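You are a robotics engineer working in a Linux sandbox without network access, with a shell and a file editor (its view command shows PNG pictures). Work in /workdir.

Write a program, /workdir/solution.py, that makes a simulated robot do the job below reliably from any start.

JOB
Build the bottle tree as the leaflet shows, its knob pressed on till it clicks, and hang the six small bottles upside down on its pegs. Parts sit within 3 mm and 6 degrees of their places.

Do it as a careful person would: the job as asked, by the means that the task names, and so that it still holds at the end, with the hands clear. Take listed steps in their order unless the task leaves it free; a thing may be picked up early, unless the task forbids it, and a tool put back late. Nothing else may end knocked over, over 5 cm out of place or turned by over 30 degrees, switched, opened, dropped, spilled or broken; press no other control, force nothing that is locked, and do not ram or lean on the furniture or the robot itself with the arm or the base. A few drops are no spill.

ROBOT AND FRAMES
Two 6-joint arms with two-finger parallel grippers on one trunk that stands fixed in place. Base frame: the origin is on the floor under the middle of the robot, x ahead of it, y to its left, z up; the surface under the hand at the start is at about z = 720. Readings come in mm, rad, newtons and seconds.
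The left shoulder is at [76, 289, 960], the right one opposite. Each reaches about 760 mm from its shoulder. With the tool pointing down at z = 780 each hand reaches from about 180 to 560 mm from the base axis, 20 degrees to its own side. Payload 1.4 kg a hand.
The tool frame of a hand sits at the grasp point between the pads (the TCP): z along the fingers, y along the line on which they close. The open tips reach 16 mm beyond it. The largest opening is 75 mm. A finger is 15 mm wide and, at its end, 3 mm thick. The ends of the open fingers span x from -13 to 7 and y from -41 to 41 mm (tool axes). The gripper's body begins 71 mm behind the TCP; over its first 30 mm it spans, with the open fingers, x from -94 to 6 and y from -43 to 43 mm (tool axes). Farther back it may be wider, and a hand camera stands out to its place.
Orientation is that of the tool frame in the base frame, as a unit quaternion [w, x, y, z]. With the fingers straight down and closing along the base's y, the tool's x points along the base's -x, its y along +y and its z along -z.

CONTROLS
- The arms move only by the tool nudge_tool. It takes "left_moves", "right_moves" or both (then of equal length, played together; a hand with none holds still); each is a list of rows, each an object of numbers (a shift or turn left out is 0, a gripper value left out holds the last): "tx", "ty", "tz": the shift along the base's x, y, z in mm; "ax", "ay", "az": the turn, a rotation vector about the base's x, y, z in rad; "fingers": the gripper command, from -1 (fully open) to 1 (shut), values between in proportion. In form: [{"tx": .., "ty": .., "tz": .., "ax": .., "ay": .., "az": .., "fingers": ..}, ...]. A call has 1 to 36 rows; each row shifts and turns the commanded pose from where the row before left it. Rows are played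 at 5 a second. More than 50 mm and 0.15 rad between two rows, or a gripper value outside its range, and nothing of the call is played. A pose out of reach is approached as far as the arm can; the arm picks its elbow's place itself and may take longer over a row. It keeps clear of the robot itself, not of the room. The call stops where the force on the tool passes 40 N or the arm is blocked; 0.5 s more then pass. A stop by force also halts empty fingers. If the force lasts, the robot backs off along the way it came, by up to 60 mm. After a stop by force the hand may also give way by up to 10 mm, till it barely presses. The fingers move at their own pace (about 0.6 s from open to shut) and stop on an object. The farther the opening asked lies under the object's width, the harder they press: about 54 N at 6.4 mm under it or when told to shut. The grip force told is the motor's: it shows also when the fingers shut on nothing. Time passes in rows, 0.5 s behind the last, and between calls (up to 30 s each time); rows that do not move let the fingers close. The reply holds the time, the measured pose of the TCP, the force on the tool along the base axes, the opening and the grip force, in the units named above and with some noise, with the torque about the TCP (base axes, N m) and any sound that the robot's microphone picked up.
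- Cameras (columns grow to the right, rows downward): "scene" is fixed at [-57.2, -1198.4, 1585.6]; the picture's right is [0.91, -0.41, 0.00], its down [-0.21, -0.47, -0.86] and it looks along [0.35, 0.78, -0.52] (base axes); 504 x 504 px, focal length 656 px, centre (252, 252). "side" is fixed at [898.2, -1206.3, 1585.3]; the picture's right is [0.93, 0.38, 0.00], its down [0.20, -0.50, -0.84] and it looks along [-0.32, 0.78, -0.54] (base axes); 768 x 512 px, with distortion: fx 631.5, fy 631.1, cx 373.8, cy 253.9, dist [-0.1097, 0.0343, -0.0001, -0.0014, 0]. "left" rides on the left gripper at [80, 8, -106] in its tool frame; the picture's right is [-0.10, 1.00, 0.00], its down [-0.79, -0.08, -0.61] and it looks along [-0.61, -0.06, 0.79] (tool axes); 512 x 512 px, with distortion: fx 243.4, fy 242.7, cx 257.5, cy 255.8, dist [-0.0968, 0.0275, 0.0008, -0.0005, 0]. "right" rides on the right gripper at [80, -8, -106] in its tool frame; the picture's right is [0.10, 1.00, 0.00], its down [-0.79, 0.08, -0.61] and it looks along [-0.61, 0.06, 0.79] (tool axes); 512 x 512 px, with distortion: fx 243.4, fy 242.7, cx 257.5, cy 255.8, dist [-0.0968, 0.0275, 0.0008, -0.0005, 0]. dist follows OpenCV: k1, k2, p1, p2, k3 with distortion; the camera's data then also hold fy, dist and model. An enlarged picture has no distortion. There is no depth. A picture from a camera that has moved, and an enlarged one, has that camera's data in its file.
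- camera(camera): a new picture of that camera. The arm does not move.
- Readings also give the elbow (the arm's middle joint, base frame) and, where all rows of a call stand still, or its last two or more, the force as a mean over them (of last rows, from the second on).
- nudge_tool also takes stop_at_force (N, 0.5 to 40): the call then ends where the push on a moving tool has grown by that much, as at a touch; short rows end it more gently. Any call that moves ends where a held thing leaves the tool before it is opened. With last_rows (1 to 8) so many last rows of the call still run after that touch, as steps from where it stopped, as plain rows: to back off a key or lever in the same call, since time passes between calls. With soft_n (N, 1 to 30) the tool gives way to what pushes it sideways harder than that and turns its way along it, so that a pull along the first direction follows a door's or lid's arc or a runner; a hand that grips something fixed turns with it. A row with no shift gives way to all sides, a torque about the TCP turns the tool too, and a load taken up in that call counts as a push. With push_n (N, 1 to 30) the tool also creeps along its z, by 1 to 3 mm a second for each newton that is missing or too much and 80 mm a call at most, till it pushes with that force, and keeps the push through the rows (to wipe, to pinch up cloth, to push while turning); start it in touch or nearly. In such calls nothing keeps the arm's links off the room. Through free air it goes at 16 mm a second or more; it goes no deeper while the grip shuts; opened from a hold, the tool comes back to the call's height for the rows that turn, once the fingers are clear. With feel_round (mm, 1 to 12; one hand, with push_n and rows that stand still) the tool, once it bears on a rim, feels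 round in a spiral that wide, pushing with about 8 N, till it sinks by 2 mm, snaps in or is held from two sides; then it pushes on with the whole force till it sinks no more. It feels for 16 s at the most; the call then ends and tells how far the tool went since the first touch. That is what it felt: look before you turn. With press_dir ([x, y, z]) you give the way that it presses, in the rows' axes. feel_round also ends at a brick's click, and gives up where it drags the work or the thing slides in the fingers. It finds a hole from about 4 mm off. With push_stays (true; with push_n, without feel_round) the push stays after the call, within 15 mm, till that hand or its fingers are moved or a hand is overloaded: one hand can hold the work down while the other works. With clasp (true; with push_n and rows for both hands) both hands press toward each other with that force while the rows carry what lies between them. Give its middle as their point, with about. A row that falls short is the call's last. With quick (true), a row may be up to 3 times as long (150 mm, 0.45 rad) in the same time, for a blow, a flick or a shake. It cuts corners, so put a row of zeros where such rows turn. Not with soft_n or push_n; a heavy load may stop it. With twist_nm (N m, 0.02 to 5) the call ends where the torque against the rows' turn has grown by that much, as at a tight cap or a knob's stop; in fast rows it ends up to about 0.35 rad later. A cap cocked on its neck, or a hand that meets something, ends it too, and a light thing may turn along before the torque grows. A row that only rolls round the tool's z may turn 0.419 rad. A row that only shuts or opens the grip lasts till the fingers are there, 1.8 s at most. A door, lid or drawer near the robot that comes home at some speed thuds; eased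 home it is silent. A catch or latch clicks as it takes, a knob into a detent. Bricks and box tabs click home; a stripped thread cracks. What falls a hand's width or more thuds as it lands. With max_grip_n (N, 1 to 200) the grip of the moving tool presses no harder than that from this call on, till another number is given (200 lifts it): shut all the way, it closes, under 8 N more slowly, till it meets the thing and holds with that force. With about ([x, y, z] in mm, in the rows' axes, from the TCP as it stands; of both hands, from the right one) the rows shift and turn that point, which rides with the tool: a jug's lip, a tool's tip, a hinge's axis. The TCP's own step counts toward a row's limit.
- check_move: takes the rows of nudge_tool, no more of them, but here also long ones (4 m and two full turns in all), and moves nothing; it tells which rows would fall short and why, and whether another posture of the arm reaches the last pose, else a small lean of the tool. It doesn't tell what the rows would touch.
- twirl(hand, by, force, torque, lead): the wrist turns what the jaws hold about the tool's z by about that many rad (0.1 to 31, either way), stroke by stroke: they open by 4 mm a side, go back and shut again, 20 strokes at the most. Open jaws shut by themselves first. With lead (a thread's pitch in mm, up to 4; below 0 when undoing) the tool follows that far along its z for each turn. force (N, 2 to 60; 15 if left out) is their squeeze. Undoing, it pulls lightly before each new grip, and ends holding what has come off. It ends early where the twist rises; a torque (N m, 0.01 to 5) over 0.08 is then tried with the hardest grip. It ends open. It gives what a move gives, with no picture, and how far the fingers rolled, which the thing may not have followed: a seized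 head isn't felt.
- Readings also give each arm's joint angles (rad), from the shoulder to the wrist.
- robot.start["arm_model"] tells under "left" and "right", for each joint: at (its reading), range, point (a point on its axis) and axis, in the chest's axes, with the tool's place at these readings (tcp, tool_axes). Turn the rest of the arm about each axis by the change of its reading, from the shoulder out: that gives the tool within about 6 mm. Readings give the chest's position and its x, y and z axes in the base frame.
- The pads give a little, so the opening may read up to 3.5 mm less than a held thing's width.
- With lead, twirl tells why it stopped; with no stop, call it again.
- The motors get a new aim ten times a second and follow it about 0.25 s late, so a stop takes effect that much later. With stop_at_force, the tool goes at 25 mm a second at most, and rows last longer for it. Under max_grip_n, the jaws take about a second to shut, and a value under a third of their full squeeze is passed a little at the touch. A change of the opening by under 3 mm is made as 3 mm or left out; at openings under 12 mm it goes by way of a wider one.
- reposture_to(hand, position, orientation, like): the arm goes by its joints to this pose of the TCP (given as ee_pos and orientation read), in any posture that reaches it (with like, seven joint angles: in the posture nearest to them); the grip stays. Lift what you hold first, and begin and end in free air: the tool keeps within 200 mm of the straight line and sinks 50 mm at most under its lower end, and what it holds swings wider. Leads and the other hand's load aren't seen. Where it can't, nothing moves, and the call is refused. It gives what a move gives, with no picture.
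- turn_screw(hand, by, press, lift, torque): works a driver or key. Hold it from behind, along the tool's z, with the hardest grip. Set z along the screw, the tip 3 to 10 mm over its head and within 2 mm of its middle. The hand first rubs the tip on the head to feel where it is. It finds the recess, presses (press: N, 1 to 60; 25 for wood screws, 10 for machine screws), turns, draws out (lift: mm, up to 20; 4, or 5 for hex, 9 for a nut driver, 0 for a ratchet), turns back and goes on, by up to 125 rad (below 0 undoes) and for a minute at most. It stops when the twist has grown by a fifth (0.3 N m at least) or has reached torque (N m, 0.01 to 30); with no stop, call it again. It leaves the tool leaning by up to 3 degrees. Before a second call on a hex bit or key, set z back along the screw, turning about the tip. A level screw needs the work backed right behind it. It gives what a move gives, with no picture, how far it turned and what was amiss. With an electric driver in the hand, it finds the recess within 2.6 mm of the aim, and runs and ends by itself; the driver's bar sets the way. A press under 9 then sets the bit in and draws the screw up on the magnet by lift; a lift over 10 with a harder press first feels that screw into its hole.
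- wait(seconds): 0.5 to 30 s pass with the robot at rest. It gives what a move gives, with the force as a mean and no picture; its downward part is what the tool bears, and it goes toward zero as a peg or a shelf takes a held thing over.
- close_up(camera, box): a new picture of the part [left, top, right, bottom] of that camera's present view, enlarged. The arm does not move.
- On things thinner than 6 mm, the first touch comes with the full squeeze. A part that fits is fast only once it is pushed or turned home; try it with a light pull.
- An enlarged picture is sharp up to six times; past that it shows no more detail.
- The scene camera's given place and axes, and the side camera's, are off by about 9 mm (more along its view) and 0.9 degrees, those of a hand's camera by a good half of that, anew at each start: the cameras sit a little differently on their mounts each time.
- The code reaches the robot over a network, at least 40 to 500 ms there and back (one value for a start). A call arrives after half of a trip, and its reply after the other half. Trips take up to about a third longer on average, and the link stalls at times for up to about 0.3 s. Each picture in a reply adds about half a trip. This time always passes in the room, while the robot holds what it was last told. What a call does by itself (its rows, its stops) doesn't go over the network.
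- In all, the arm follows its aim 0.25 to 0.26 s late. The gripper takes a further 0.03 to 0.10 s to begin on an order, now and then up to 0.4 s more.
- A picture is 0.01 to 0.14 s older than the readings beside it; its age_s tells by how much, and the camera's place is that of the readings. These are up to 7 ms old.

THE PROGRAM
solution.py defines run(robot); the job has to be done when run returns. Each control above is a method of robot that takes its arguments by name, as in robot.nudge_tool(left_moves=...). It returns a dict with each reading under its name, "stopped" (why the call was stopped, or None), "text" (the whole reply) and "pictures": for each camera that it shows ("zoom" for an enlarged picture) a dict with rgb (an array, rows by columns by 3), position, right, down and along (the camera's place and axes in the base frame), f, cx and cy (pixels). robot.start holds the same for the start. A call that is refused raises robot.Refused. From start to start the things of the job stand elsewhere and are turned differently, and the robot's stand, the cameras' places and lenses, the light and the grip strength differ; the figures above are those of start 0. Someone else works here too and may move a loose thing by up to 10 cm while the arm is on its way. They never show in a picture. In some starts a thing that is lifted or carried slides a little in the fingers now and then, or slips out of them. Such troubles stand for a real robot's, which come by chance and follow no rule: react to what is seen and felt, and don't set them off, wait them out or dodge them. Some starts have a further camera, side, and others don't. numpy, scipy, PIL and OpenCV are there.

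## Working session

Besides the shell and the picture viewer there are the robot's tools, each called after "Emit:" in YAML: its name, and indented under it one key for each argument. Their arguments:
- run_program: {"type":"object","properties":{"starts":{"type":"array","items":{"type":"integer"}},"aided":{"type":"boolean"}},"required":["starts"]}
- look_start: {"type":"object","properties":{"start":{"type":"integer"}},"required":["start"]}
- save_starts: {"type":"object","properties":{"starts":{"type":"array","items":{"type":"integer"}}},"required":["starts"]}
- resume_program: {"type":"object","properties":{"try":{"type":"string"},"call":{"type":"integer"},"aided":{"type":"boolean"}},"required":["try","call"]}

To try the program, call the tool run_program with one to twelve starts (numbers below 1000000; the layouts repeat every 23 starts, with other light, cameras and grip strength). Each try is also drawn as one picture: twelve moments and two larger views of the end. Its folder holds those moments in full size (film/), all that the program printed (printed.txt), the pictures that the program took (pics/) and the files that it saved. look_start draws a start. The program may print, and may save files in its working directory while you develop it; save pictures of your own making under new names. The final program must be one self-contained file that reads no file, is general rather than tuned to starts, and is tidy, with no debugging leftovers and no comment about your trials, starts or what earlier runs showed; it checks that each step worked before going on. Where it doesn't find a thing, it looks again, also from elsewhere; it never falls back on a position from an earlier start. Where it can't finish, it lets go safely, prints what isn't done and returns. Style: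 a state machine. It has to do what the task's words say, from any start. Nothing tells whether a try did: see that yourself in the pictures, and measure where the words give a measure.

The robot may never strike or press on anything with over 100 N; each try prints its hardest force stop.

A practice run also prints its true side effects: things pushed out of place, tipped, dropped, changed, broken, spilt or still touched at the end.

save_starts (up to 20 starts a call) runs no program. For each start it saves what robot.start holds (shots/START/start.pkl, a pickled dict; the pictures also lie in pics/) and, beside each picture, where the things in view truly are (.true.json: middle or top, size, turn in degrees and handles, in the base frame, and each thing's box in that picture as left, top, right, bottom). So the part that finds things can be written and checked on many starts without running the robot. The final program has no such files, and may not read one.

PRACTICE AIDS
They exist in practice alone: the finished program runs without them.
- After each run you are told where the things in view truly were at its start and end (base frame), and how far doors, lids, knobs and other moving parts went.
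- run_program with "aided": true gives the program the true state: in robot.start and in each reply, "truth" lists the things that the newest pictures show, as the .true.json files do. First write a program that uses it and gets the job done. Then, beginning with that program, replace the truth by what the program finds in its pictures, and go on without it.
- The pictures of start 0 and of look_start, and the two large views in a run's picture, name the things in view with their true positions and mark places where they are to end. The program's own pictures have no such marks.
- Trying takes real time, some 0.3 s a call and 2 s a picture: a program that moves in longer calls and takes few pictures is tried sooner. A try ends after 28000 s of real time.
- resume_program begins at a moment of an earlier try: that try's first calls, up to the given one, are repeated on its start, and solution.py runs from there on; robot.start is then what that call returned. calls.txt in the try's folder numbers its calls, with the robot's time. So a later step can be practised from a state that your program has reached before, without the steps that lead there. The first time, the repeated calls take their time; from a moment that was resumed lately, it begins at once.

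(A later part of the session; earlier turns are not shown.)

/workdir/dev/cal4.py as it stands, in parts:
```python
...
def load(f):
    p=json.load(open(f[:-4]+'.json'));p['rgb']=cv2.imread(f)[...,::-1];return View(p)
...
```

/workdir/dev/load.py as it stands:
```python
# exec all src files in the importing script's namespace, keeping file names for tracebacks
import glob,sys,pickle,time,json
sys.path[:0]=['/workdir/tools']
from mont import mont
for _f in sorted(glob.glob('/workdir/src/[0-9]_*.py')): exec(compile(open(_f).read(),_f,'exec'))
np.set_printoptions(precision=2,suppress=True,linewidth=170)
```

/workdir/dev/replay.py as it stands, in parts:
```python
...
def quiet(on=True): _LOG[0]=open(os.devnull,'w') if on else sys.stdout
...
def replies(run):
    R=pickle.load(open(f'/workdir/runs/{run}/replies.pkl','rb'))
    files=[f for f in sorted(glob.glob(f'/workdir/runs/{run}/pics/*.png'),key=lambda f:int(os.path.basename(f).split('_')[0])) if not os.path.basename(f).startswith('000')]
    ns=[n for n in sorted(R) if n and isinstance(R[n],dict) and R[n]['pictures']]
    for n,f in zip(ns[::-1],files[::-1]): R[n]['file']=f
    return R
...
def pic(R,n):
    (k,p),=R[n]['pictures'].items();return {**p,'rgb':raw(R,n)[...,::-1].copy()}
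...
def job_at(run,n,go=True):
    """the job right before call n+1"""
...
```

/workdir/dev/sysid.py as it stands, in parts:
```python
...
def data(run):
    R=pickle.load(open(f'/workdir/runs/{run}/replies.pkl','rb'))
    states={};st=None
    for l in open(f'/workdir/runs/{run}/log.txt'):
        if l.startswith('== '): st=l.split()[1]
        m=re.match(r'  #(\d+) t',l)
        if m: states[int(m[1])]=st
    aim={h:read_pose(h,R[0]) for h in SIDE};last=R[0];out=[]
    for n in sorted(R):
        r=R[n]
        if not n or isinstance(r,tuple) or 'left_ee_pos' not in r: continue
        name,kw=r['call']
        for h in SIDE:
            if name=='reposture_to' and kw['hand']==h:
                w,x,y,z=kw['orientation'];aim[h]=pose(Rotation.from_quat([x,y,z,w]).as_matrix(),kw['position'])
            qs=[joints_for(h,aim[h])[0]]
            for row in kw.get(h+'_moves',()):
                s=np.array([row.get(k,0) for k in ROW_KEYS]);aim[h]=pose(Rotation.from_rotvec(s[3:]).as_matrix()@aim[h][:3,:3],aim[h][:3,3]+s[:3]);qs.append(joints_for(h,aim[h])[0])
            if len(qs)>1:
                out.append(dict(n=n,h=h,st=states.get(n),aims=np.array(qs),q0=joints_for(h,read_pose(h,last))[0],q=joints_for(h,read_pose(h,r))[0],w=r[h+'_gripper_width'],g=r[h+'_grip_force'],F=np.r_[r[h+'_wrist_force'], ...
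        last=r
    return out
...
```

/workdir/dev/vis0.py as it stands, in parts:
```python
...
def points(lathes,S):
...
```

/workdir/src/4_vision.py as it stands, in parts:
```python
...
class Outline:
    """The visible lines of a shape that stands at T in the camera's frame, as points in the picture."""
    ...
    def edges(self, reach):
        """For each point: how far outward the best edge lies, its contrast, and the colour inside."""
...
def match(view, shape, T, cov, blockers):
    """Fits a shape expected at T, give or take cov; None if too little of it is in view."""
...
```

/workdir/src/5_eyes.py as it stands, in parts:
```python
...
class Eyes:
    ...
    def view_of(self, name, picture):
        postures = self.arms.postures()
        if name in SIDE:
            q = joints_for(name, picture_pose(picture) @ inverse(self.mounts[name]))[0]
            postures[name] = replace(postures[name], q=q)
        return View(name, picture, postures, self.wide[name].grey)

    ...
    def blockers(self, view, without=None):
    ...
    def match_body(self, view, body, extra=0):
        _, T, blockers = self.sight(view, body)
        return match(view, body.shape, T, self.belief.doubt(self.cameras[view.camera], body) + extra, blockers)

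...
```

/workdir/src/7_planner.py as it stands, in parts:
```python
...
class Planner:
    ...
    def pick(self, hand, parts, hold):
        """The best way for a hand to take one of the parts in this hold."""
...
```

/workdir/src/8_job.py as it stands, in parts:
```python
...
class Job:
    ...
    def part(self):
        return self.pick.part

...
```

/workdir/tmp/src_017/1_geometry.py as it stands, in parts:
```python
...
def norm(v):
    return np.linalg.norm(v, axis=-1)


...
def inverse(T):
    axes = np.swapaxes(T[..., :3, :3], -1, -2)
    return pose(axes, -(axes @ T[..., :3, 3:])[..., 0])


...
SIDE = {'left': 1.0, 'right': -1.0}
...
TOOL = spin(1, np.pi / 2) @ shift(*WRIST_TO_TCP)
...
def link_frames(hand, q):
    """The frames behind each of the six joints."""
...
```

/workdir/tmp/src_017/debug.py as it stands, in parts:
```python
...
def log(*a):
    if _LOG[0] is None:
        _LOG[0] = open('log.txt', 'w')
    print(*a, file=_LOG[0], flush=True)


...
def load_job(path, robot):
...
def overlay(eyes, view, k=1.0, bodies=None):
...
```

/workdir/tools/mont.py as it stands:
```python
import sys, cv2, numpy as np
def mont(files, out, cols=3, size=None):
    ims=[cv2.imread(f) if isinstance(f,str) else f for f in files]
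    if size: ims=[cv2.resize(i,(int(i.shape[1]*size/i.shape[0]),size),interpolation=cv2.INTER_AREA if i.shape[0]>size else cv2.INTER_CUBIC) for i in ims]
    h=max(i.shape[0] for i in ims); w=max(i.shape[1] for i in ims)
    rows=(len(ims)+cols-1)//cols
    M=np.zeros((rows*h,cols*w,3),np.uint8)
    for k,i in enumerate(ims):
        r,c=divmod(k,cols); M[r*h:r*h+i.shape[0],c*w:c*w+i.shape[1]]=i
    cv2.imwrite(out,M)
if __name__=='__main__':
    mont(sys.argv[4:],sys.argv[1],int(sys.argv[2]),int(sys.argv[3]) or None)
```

```bash
cd /workdir/dev && export OMP_NUM_THREADS=1 OPENBLAS_NUM_THREADS=1 && cat > tmp_a.py <<'EOF'
from sysid import *
np.set_printoptions(precision=0,suppress=True,linewidth=200)
def cam(h,q,link):
    f=link_frames(h,q);return (inverse(f[link])@f[5]@TOOL@np.array([88,0,-117,1.]))[...,:3]
R=pickle.load(open('/workdir/runs/018_start9/replies.pkl','rb'))
print([l[:300] for l in R[150]['text'].split('\n') if not l.startswith(('left','right','chest','truth'))])
d=[d for d in data('018_start9') if d['n']==150][0]
for q in [*d['aims'][10:24],d['q']]: print(cam('left',q,0),cam('left',q,1),'%.0f'%norm(cam('left',q,1)))
al=[]
for run in ('018_start3','018_start1','018_start9','018_start6'):
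    for d in data(run):
        c=cam(d['h'],d['aims'],1);k=norm(c).argmin();al.append((round(norm(c[k])),run,d['n'],c[k]))
for a in sorted(al,key=lambda a:a[0])[:8]: print(a)
EOF
python tmp_a.py
```

```text
['t: 236.1']
[91. 81. 28.] [76. 81. -3.] 111
[82. 69. 29.] [69. 69.  1.] 98
[76. 57. 30.] [63. 57.  5.] 85
[71. 45. 31.] [59. 45.  9.] 74
[67. 32. 32.] [56. 32. 11.] 65
[66. 19. 32.] [55. 19. 12.] 59
[66.  6. 32.] [55.  6. 12.] 56
[68. -6. 31.] [56. -6. 11.] 58
[ 72. -18.  30.] [ 59. -18.   9.] 63
[ 78. -28.  28.] [ 64. -28.   6.] 70
[ 84. -38.  26.] [ 69. -38.   2.] 79
[ 93. -46.  24.] [ 76. -46.  -2.] 89
[102. -52.  21.] [ 84. -52.  -7.] 100
[113. -57.  18.] [ 94. -57. -13.] 110
[68. 27. 28.] [55. 27.  8.] 62
(56, '018_start9', 150, array([55.,  6., 12.]))
(62, '018_start9', 153, array([55., 26.,  7.]))
(118, '018_start3', 201, array([ 94., -55., -45.]))
(118, '018_start3', 203, array([ 94., -55., -45.]))
(126, '018_start9', 571, array([105., -55.,  42.]))
(129, '018_start9', 118, array([118.,  20., -46.]))
(129, '018_start9', 331, array([102.,  12.,  78.]))
(129, '018_start9', 568, array([109., -56.,  40.]))
```

View /workdir/start0/pics/000_side.png

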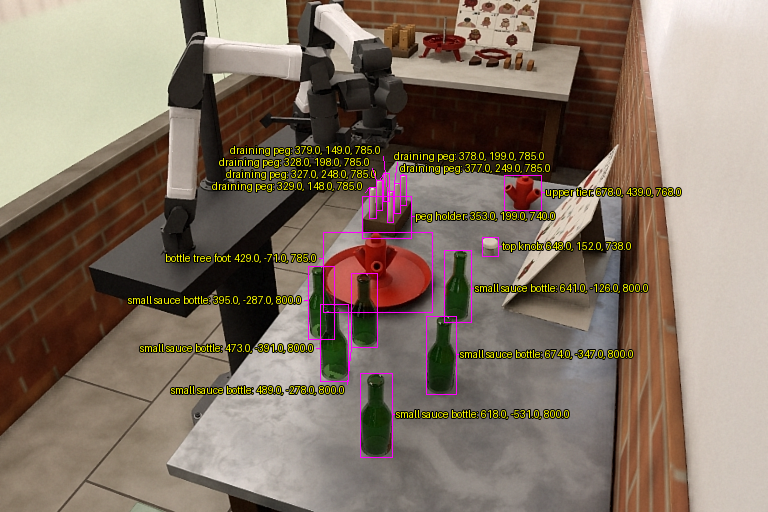

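```bash
cd /workdir && cat > tools/lg.sh <<'EOF'
#!/bin/bash
# lg.sh RUN from to [keep-regex]
sed -n "$2,$3p" /workdir/runs/$1/log.txt | sed -E "s/ (${4:-zzz})[0-9]:q[0-9.sd]+//g; s/ w[0-9.]+ g[0-9.]+//; s/ +/ /g; s/nudge //" | cut -c1-150
EOF
chmod +x tools/lg.sh; tools/lg.sh 018_start9 305 335 'knob|hold'; echo; tools/lg.sh 018_start3 78 100 'bott|peg|hold'
```

```text
 #182 look left f243 foot0:q0.91e(1,-7,0) tier0:q0.82 bott0:q0.95 bott1:q0.90 bott2:q0.86 bott3:q0.96 bott4:q0.93 bott5:q0.95 peg3:q0.82
 #183 look right f1317 foot0:q0.72e(1,-7,-0) tier0:q0.89s9 peg3:q0.92
 #184 look left f499 foot0:q0.94e(1,-7,0) tier0:q0.84 peg3:q0.83
 miss [0.1 0.1 0.1 0.9 0.3 0. ] sd [0.1 0.1 0.2]
== choose @184 t287 cpu25 
 #185 look scene f625 foot0:q0.98e(1,-7,-0) tier0:q0.85 bott0:q0.93 bott1:q0.76 bott2:q0.95 bott3:q0.90 bott4:q0.93 bott5:q0.96 peg0:q0.86
== fetch @185 t287 cpu25 left peg2
 #186 t296 l20 p[323.1 415.4 878.7] F[ 1. -0.9 3.1]
 #187 look left f243 foot0:q0.67s9e(1,-7,-0) bott0:q0.95 peg1:q0.86 peg2:q1.00d2 peg4:q0.70 peg5:q1.00d2
 #188 t299 l7 p[355.4 426.3 815.4] F[-5.9 -0.7 0.6]
 #189 look left f505 peg2:q0.96
 trim [-0.1 0.1 -0.4 -0. -0.6 -0.1] -> [-0.1 0.1 -0.4 -0. -0.6 -0.1]
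 #190 t301 l1 p[357.5 426.8 816.3] F[-5. -2.3 1.3]
 #191 t303 l7 p[357.3 426.1 871. ] F[-0.4 0.3 -3.6]
== choose @191 t303 cpu26 
== approach @191 t303 cpu26 left peg2
 #192 t307 l12 p[324.2 255.2 989. ] F[3.4 1.8 2.8]
 #193 look left f243 foot0:q0.94e(1,-7,-0) tier0:q0.91 bott0:q0.76 peg1:q0.97 peg2:q0.72s12d15e(13,4,-2) peg4:q0.75 peg5:q0.68
 miss [ 3.9 -19.1 59.5 -6. -1. 0.2] sd [0.5 1.5 1.2]
 #194 t310 l6 p[325.7 239.6 977.6] F[0. 0.3 2.4]
 settled peg2 [-2.1 20.7 2.8 6. 0.5 0.3]
 #198 look right f1235 tier0:q0.91 peg0:q1.00 peg2:q1.00e(2,-6,-0)
 #198 look scene f3748 foot0:q1.00e(1,-7,-0) tier0:q0.89 peg0:q1.00 peg1:q1.00 peg2:q1.00e(2,-5,-0)
 #198 look side f3578 foot0:q0.96e(1,-7,-0) tier0:q0.90 peg0:q0.93 peg1:q1.00 peg3:q0.94 peg2:q0.93e(2,-5,-0)
 #198 look left f862 foot0:q0.89e(1,-7,-0) tier0:q0.86 peg1:q0.95 peg2:q0.98e(2,-5,-1)
== enter @198 t310 cpu27 
 #199 t314 l2 p[340.3 241.3 972.9] F[-1.2 0.2 3.1]
 #200 t316 l2 p[341.5 245.6 973. ] F[-0.6 -1.2 0.1]
 #201 t317 l2 p[340.4 242.2 972.7] F[-1.2 0.9 -0.5]
 #202 t318 l2 p[340.6 243.8 972.4] F[ 1.3 -0.8 -0.2]
 #203 t320 l2 p[340.7 244.3 972.5] F[-0.1 -1.8 1. ]

 #53 look right f1383 foot0:q0.96e(-7,-7,-1) tier0:q0.88
 #54 look left f628 foot0:q0.93e(-7,-7,-1) tier0:q0.95
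 miss [-0. 0.1 -0.2 -0.1 0.3 0.1] sd [0.2 0.2 0.2]
== choose @54 t65 cpu13 
 #55 look scene f494 foot0:q0.90e(-7,-8,-1) tier0:q0.79
== fetch @55 t65 cpu13 left knob0
 #56 t70 l18 p[487.3 425.2 800. ] F[-5.4 -1.4 1.2]
 #57 look left f243 knob0:q0.99d9
 #58 t73 l8 p[539.2 425.8 746.8] F[-5.9 -1.5 3. ]
 #59 look left f820 knob0:q0.00
 #60 look left f243 knob0:q0.01
 confirm knob0 False
 !! SETBACK the knob is not where it was
== recover @64 t73 cpu14 
 #65 t75 l2 p[541. 425.7 748.4] F[-1. 0.4 0.5]
 #66 t76 l1 p[541. 425.7 748.4] F[-1. 0.1 -1.2]
 #67 t78 l7 p[498. 412.2 799. ] F[ 6.1 2.3 -2.9]
== choose @67 t78 cpu14 
 #68 look scene f494 foot0:q0.90e(-6,-8,-1) tier0:q0.68 knob0:q0.00
== survey @68 t78 cpu14 
 confirm knob0 False
 find knob0 False [541.6 408.8 720.1] yaw -0 up 1.00
 #73 t82 l12 p[ 435.5 210.2 1085.6] F[ 0.2 0.6 -3.5]
```

```bash
cd /workdir && tools/lg.sh 018_start3 100 112 'bott|peg|hold'; python tools/mont.py tmp/m.jpg 4 450 runs/018_start9/ov/193.jpg runs/018_start6/ov/335.jpg runs/018_start3/ov/057.jpg runs/018_start3/ov/060.jpg
```

```text
 #73 t82 l12 p[ 435.5 210.2 1085.6] F[ 0.2 0.6 -3.5]
 #74 t84 r8 p[ 439.3 -189.4 1095.2] F[-5.6 -3.1 -5.6]
 confirm knob0 False
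 find knob0 False [541.6 408.8 720.1] yaw -0 up 1.00
 #79 t88 l10 p[ 416.5 463.1 1039.5] F[0.5 0.5 2.8]
 #80 t91 r10 p[ 436.7 -453.2 1057.2] F[0. 1.3 2.1]
 confirm knob0 False
 find knob0 True [541.8 468.3 720. ] yaw -0 up 1.00
== choose @84 t91 cpu17 
 #85 look scene f494 foot0:q0.84e(-5,-8,-1) knob0:q0.74
== fetch @85 t91 cpu18 left knob0
 #86 t96 r11 p[ 309.2 -327.9 1025.9] F[ 3.6 -1.2 3.6]
 #87 t99 l10 p[498.1 468.3 798.8] F[0.8 0.8 1.9]
```

View /workdir/tmp/m.jpg

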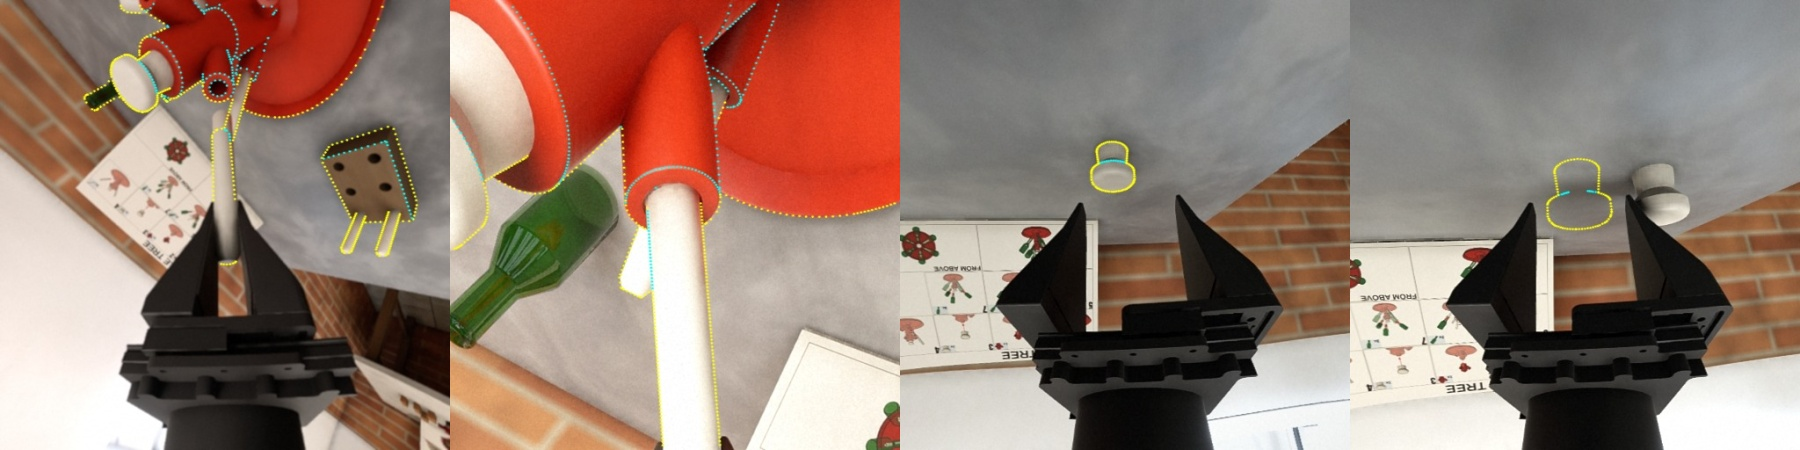

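```bash
cd /workdir && tools/lg.sh 018_start9 862 945 'knob|peg|hold' | sed -E 's/ bott[01235]:q[0-9.sd]+//g'
```

```text
 #537 t925 l21 p[ 438.7 16.9 1104.5] F[-4.3 2.9 -1.3]
 #538 look left f243 bott4:q0.92d2e(-5,-10,-0)
 #539 t928 l7 p[ 486.1 -34.5 1111.6] F[-5.4 4.6 -1.4]
 #541 t930 l2 p[ 486.1 -34. 1116.7] F[0.2 0.4 0.7]
 #542 t931 l2 p[ 486.3 -34. 1114.3] F[ 0.2 0.1 -0.7]
 trim [ 1. 2. 0.3 -0.1 0.2 -0.4] -> [ 0.1 -0.5 0.4 0.5 0. -0. ]
 #543 t933 l1 p[ 486.3 -34. 1113.3] F[0.9 1.6 0.4]
 #544 t934 r2 p[ 491.8 -132.9 1122.6] F[ 0.5 0. -1.6]
 #545 t936 r1 p[ 491.7 -132.7 1122.6] F[0.2 0.4 0. ]
 #546 t938 r7 p[ 466.8 -189.6 1152.9] F[-4.7 3.2 -3.9]
== choose @546 t938 cpu64 
== approach @546 t938 cpu64 left bott4
 #547 t943 r18 p[ 310.6 -323.9 1025.5] F[ 4.3 -0.7 2.4]
 #548 t947 l17 p[ 277.1 312. 1088.5] F[1.8 0.3 3. ]
 #549 look left f243 foot0:q1.00e(-2,-10,-0) tier0:q0.78d2 bott4:q0.73e(2,-10,-1)
 miss [ 7.2 -3.1 118.6 1.9 1.9 1.9] sd [0.6 0.9 0.6]
 #550 t950 l7 p[ 279.7 292.8 1077.8] F[0.6 3.3 2.9]
 #554 look right f1232 tier0:q0.90 bott4:q0.80e(2,-9,1)
 #554 look scene f3748 tier0:q0.99s9 bott4:q0.79e(3,-8,2)
 #554 look side f3608 foot0:q1.00e(-1,-10,-0) tier0:q0.95 bott4:q0.75s18d2e(3,-6,1)
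 #554 look left f872 foot0:q0.91s25e(-1,-10,-0) tier0:q0.87s43 bott4:q0.79s13d2e(3,-8,2)
== enter @554 t950 cpu66 
 #555 t955 l2 p[ 283.6 294.9 1071.2] F[-0.7 1. 0.6]
 #556 t956 l2 p[ 283.9 294. 1071. ] F[ 0. 0.6 -3.9]
 #557 t958 l2 p[ 284. 293.6 1071.2] F[-0.3 2.6 -1.3]
 trim [ 3.2 0.4 6.4 -0.6 -0.5 0.5] -> [ 0.4 -0.4 0.5 0. 1.6 5.7]
 settled bott4 [ 1.8 9.3 6.2 2.3 -0.5 -0.5]
 #558 look left f849 foot0:q1.00e(-1,-10,-0) tier0:q0.89 bott4:q0.88d2e(10,-8,-3)
 miss [ 2.3 -2.6 88.5 2.2 2. 6.3] sd [0.3 0.7 0.7]
 #559 t960 l2 p[ 274.7 288. 1077.8] F[-0.3 1. -5.5]
 #560 t961 l2 p[ 275. 292.4 1077.7] F[ 0.5 -1.2 -1.4]
 #561 t963 l2 p[ 275.2 294.4 1077.8] F[-0.8 -1.9 -2. ]
 #562 t964 l2 p[ 275. 293.4 1077.8] F[-0.5 -0.5 -1.6]
 #563 t965 l2 p[ 275. 293.4 1077.8] F[ 0.4 0.5 -0.8]
 #564 t967 l2 p[ 275. 293.4 1077.8] F[-0.1 0.6 -1.5]
 trim [ 2.3 -2.6 -4. 2.2 2. 6.3] -> [ 0.8 -0. 3.8 0.5 0.9 4.5]
 #565 look left f865 foot0:q0.93e(-1,-10,-0) tier0:q0.88 bott4:q0.89e(10,-7,-2)
 miss [ 1.3 -0.6 97.4 0.2 0.9 4.7] sd [0.3 0.6 0.5]
 #566 t970 l6 p[ 278.8 284.7 1065.8] F[0.7 3.4 2.5]
 miss [ 0.1 1. 82.2 -0.2 0. -0.4] sd [0.6 0.8 0.7]
 #567 look left f825 tier0:q0.91 bott4:q0.80e(9,-8,-2)
 miss [ 1. 1.9 83.5 -0.5 0. -0.4] sd [0.3 0.8 0.6]
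== feed @567 t970 cpu67 
== press @567 t970 cpu67 
 press F3.0 rows 20 twist 10
 #568 t976 l21 p[ 280.5 285.2 1064.4] F[-2.4 1.8 -4.3]
 #569 t977 l2 p[ 279.7 286.2 1065.8] F[-0.3 -1.6 0.5]
 miss [ 3.2 3.1 82.9 0.3 -0.3 0.5] sd [0.5 0.9 0.7]
 #570 look left f831 tier0:q0.88d2 bott4:q0.84e(9,-7,-2)
 miss [ 1.6 3.1 82.9 -0.1 -0.7 0.1] sd [0.3 0.8 0.6]
 press F5.0 rows 20 twist 10
 #571 t983 l21 p[ 282.9 288.8 1061.7] F[-4. 3. -2.5]
 #572 t984 l2 p[ 281.7 289.4 1063.4] F[-1. 0.7 -0.6]
 miss [ 5.3 2.3 81. 0.3 -1. 0.3] sd [0.4 0.8 0.6]
 #573 look left f825 tier0:q0.67 bott4:q0.82e(9,-8,-2)
 miss [ 2.8 3. 82.2 -0.3 -2.7 0.8] sd [0.3 0.8 0.6]
 !! SETBACK the bottle does not go home
== recover @573 t984 cpu68 
 #574 t987 l5 p[ 271.3 300.7 1089.2] F[-0.8 -3.2 -6.7]
== choose @574 t987 cpu68 
== approach @574 t987 cpu68 left bott4
 #575 t989 l5 p[ 269.2 306.3 1089.8] F[-1.9 1.2 -6.4]
 #576 look left f243 foot0:q0.96e(-2,-9,-1) tier0:q0.78 bott4:q0.56e(9,-7,-2)
 settled bott4 [-1.8 -4.6 -3.9 -0.9 0.8 -0.1]
 confirm bott4 True
 miss [ 6.2 2.4 119.6 0.2 0.2 -0.1] sd [0.7 0.9 0.7]
 #581 t995 l7 p[ 280. 293.2 1077.5] F[1.1 4.8 2. ]
 #585 look right f1232 tier0:q0.90 bott4:q0.86e(2,-8,-1)
 #585 look scene f3748 tier0:q0.97 bott4:q0.79s13e(3,-7,-0)
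 #585 look side f3567 foot0:q1.00e(-1,-10,-0) tier0:q0.94 bott4:q0.76s13e(3,-7,-0)
 #585 look left f865 foot0:q0.90e(-1,-10,-0) tier0:q0.91 bott4:q0.89s16e(3,-8,0)
== enter @585 t995 cpu70 
 #586 t1000 l2 p[ 284.9 296.1 1069.4] F[0.6 1. 1.2]
 #587 t1001 l2 p[ 282.8 291.6 1073.4] F[ 1.6 1.5 -1.2]
 #588 t1002 l2 p[ 282.4 294.1 1073.2] F[ 1.2 -1.3 -1.8]
 #589 t1004 l2 p[ 282.6 294.5 1073.4] F[ 1.1 1. -0.5]
 trim [ 0.3 0.9 7.1 -0. 0.4 0.3] -> [ 0.6 -0.1 2.8 0.3 1. 3.2]
 #590 look left f853 foot0:q0.95e(-1,-9,-0) tier0:q0.87 bott4:q0.88s11e(2,-7,0)
 miss [ 0.6 -0.7 95.5 0.3 1.2 3.6] sd [0.2 0.3 0.3]
 #591 t1007 l6 p[ 287.5 284.7 1062.2] F[1.6 3.3 2.6]
 miss [ 0.1 0.8 80.5 -0.1 0.3 0.2] sd [0.6 0.7 0.4]
 #592 look left f809 foot0:q0.96e(-1,-9,-0) tier0:q0.89 bott4:q0.86e(3,-7,1)
 miss [ 0.1 1. 80.8 0.3 0.1 0.1] sd [0.3 0.7 0.5]
== feed @592 t1007 cpu70 
```

```bash
cd /workdir/dev && export OMP_NUM_THREADS=1 OPENBLAS_NUM_THREADS=1 && cat > ovs.py <<'EOF'
# ovs.py RUN AT n1 n2 ... : overlay belief of snapshot AT on pictures n
from replay import *
quiet()
run,at=sys.argv[1],int(sys.argv[2])
J,r=job_at(run,at,False);R=r.R;ims=[]
for n in map(int,sys.argv[3:]):
    k=max(m for m in R if m<=n and isinstance(R[m],dict) and 'left_ee_pos' in R[m])
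    v=J.eyes.view_of(R[n]['call'][1]['camera'],pic(R,n))
    im=overlay(J.eyes,v,1.0);cv2.imwrite(f'/workdir/tmp/o{n}.jpg',im);ims.append(f'/workdir/tmp/o{n}.jpg');print(n,v.size)
mont('/workdir/tmp/m.jpg',min(len(ims),int(os.environ.get('C',4))),int(os.environ.get('S',480)),ims)
EOF
cat ../tools/mont.py; C=2 S=700 python ovs.py 018_start9 585 582 583 584 585
```

```text
import sys, cv2, numpy as np
def mont(files, out, cols=3, size=None):
    ims=[cv2.imread(f) if isinstance(f,str) else f for f in files]
    if size: ims=[cv2.resize(i,(int(i.shape[1]*size/i.shape[0]),size),interpolation=cv2.INTER_AREA if i.shape[0]>size else cv2.INTER_CUBIC) for i in ims]
    h=max(i.shape[0] for i in ims); w=max(i.shape[1] for i in ims)
    rows=(len(ims)+cols-1)//cols
    M=np.zeros((rows*h,cols*w,3),np.uint8)
    for k,i in enumerate(ims):
        r,c=divmod(k,cols); M[r*h:r*h+i.shape[0],c*w:c*w+i.shape[1]]=i
    cv2.imwrite(out,M)
if __name__=='__main__':
    mont(sys.argv[4:],sys.argv[1],int(sys.argv[2]),int(sys.argv[3]) or None)
582 [512 512]
583 [504 504]
584 [768 512]
585 [512 512][ WARN:0@0.570] global loadsave.cpp:275 findDecoder imread_('w'): can't open/read file: check file path/integrity
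[ WARN:0@0.570] global loadsave.cpp:275 findDecoder imread_('o'): can't open/read file: check file path/integrity
[ WARN:0@0.570] global loadsave.cpp:275 findDecoder imread_('r'): can't open/read file: check file path/integrity
[ WARN:0@0.570] global loadsave.cpp:275 findDecoder imread_('k'): can't open/read file: check file path/integrity
[ WARN:0@0.570] global loadsave.cpp:275 findDecoder imread_('d'): can't open/read file: check file path/integrity
[ WARN:0@0.570] global loadsave.cpp:275 findDecoder imread_('i'): can't open/read file: check file path/integrity
[ WARN:0@0.570] global loadsave.cpp:275 findDecoder imread_('r'): can't open/read file: check file path/integrity
[ WARN:0@0.570] global loadsave.cpp:275 findDecoder imread_('t'): can't open/read file: check file path/integrity
[ WARN:0@0.570] global loadsave.cpp:275 findDecoder imread_('m'): can't open/read file: check file path/integrity
[ WARN:0@0.570] global loadsave.cpp:275 findDecoder imread_('p'): can't open/read file: check file path/integrity
[ WARN:0@0.570] global loadsave.cpp:275 findDecoder imread_('m'): can't open/read file: check file path/integrity
[ WARN:0@0.570] global loadsave.cpp:275 findDecoder imread_('j'): can't open/read file: check file path/integrity
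[ WARN:0@0.570] global loadsave.cpp:275 findDecoder imread_('p'): can't open/read file: check file path/integrity
[ WARN:0@0.570] global loadsave.cpp:275 findDecoder imread_('g'): can't open/read file: check file path/integrity
Traceback (most recent call last):
  File "/workdir/dev/ovs.py", line 10, in <module>
    mont('/workdir/tmp/m.jpg',min(len(ims),int(os.environ.get('C',4))),int(os.environ.get('S',480)),ims)
    ~~~~^^^^^^^^^^^^^^^^^^^^^^^^^^^^^^^^^^^^^^^^^^^^^^^^^^^^^^^^^^^^^^^^^^^^^^^^^^^^^^^^^^^^^^^^^^^^^^^^
  File "/workdir/tools/mont.py", line 4, in mont
    if size: ims=[cv2.resize(i,(int(i.shape[1]*size/i.shape[0]),size),interpolation=cv2.INTER_AREA if i.shape[0]>size else cv2.INTER_CUBIC) for i in ims]
                                    ^^^^^^^
AttributeError: 'NoneType' object has no attribute 'shape'
```

View /workdir/tmp/m.jpg

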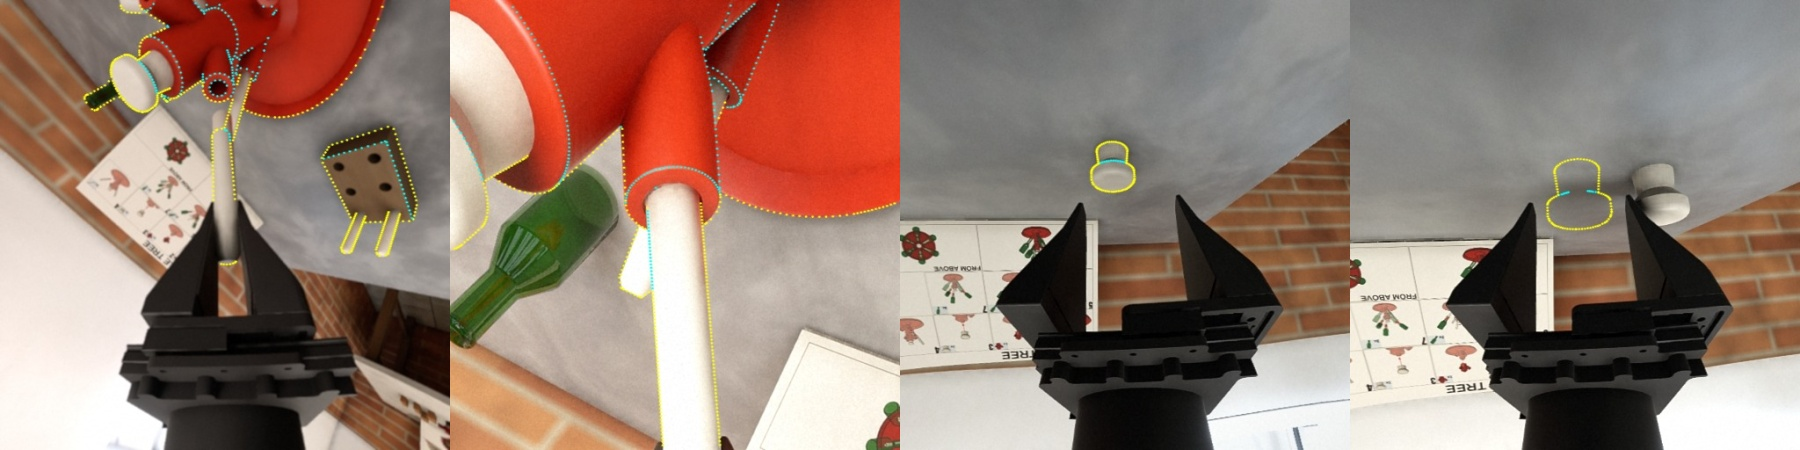

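```bash
cd /workdir/dev && export OMP_NUM_THREADS=1 OPENBLAS_NUM_THREADS=1 && sed -i "s#^mont(.*#mont(ims,'/workdir/tmp/m.jpg',min(len(ims),int(os.environ.get('C',4))),int(os.environ.get('S',480)))#; s#im=overlay(J.eyes,v,1.0)#im=overlay(J.eyes,v,1.5);im=im[:,(im.shape[1]-im.shape[0])//2:][:,:im.shape[0]]#" ovs.py && C=2 S=640 python ovs.py 018_start9 585 582 583 584 585
```

```text
582 [512 512]
583 [504 504]
584 [768 512]
585 [512 512]
```

View /workdir/tmp/m.jpg

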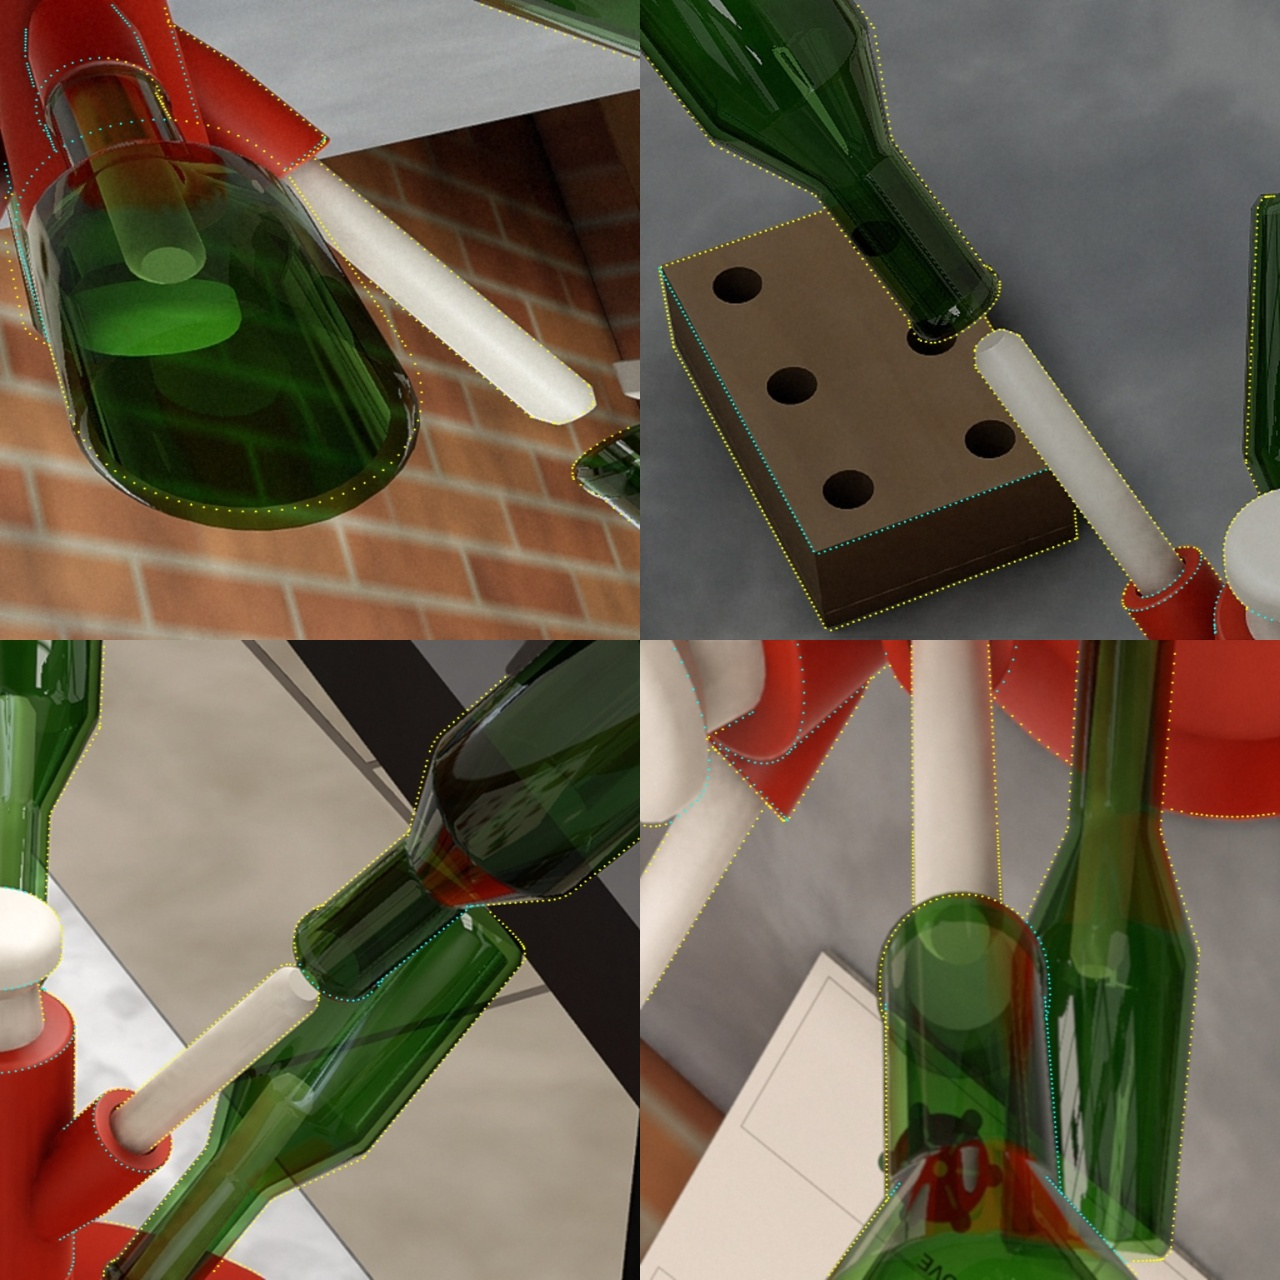

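```bash
cd /workdir/dev && export OMP_NUM_THREADS=1 OPENBLAS_NUM_THREADS=1 && cat > prof.py <<'EOF'
from replay import *
import re
quiet()
shape=globals()[sys.argv[1]];rows=[]
for run in sys.argv[2:]:
    R=replies(run)
    for n in [int(m[1]) for l in open(f'/workdir/runs/{run}/log.txt') if (m:=re.match(r'== enter @(\d+)',l))]:
        J=load_job(f'/workdir/runs/{run}/snap/{n:03d}.pkl',None)
        if J.part.shape is not shape: continue
        for m in range(n-3,n+1):
            if not R[m]['pictures']: continue
            cam=R[m]['call'][1]['camera'];v=J.eyes.view_of(cam,pic(R,m));f=J.eyes.match_body(v,J.part)
            if not f or f.quality<0.65: continue
            o=Outline(v,shape,f.T,J.eyes.blockers(v,J.part));off,c,_=o.edges(5)
            ok=(c>0.04)&o.plain
            rows+=[(cam in SIDE)+(cam==J.pick.hand)+np.zeros(ok.sum()),o.points[ok,2],(off/o.scale)[ok],norm(o.points[ok,:2])],
A=np.hstack(rows)
top=2*shape.middle[2]
for lo in np.r_[np.arange(0,top-12,4),np.arange(top-12,top+.1,1.5)]:
    w=4 if lo<top-12.1 else 1.5
    s=[(A[0]==k)&(A[1]>=lo)&(A[1]<lo+w) for k in range(3)]
    if sum(x.sum() for x in s)>20: print('%.0f r%.1f'%(lo,np.median(A[3,s[0]|s[1]|s[2]])),*['%5.2f(%d)'%(np.median(A[2,x]),x.sum()) if x.sum()>10 else '   -  ' for x in s])
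EOF
python prof.py BOTTLE 018_start9 018_start3 018_start1
```

```text
44 r26.5 -0.09(15)    -      -  
48 r26.5 -0.12(25) -0.05(11)    -  
52 r26.5 -0.10(33) -0.02(13)    -  
56 r26.5 -0.12(43)  0.04(14)    -  
60 r26.5 -0.16(42) -0.01(16)    -  
64 r26.5 -0.17(46) -0.04(18)    -  
68 r26.5 -0.11(64) -0.09(17)    -  
72 r26.5 -0.11(77) -0.06(17)    -  
76 r26.5 -0.37(78) -0.60(17)    -  
80 r26.5 -0.52(243) -0.94(41) -0.28(161)
84 r23.5 -0.68(90) -0.64(29) -0.13(153)
88 r21.3 -0.57(92) -0.50(34) -0.08(155)
92 r19.5 -0.45(84) -0.40(39) -0.02(165)
96 r17.8 -0.32(125) -0.36(58)  0.03(214)
100 r15.8 -0.21(80) -0.13(41)  0.11(200)
104 r14.0 -0.13(78)  0.02(42)  0.15(147)
108 r12.8 -0.03(72) -0.01(38)  0.16(104)
112 r12.8 -0.13(80) -0.01(38)  0.02(207)
116 r12.8 -0.15(83) -0.12(37) -0.01(210)
120 r12.8 -0.15(87) -0.03(39)  0.01(206)
124 r12.8 -0.21(86) -0.03(39)  0.02(199)
128 r12.8 -0.24(86) -0.06(40) -0.01(193)
132 r12.8 -0.23(86) -0.05(41)  0.00(182)
136 r12.8 -0.21(86) -0.21(42)  0.01(178)
140 r12.8 -0.18(87) -0.11(46)  0.01(156)
144 r12.8 -0.15(87) -0.17(47) -0.02(138)
148 r12.8 -0.16(45) -0.17(22) -0.22(32)
150 r12.8 -0.16(45) -0.23(24) -0.11(60)
152 r12.8 -0.30(42) -0.13(20)    -  
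154 r13.7 -0.10(81) -0.21(38)  0.05(148)
156 r13.7  0.03(43) -0.02(22)  0.10(53)
158 r13.7 -0.01(155) -0.08(63)  0.03(505)
160 r12.5  0.06(265)  0.27(189)  0.29(25)
```

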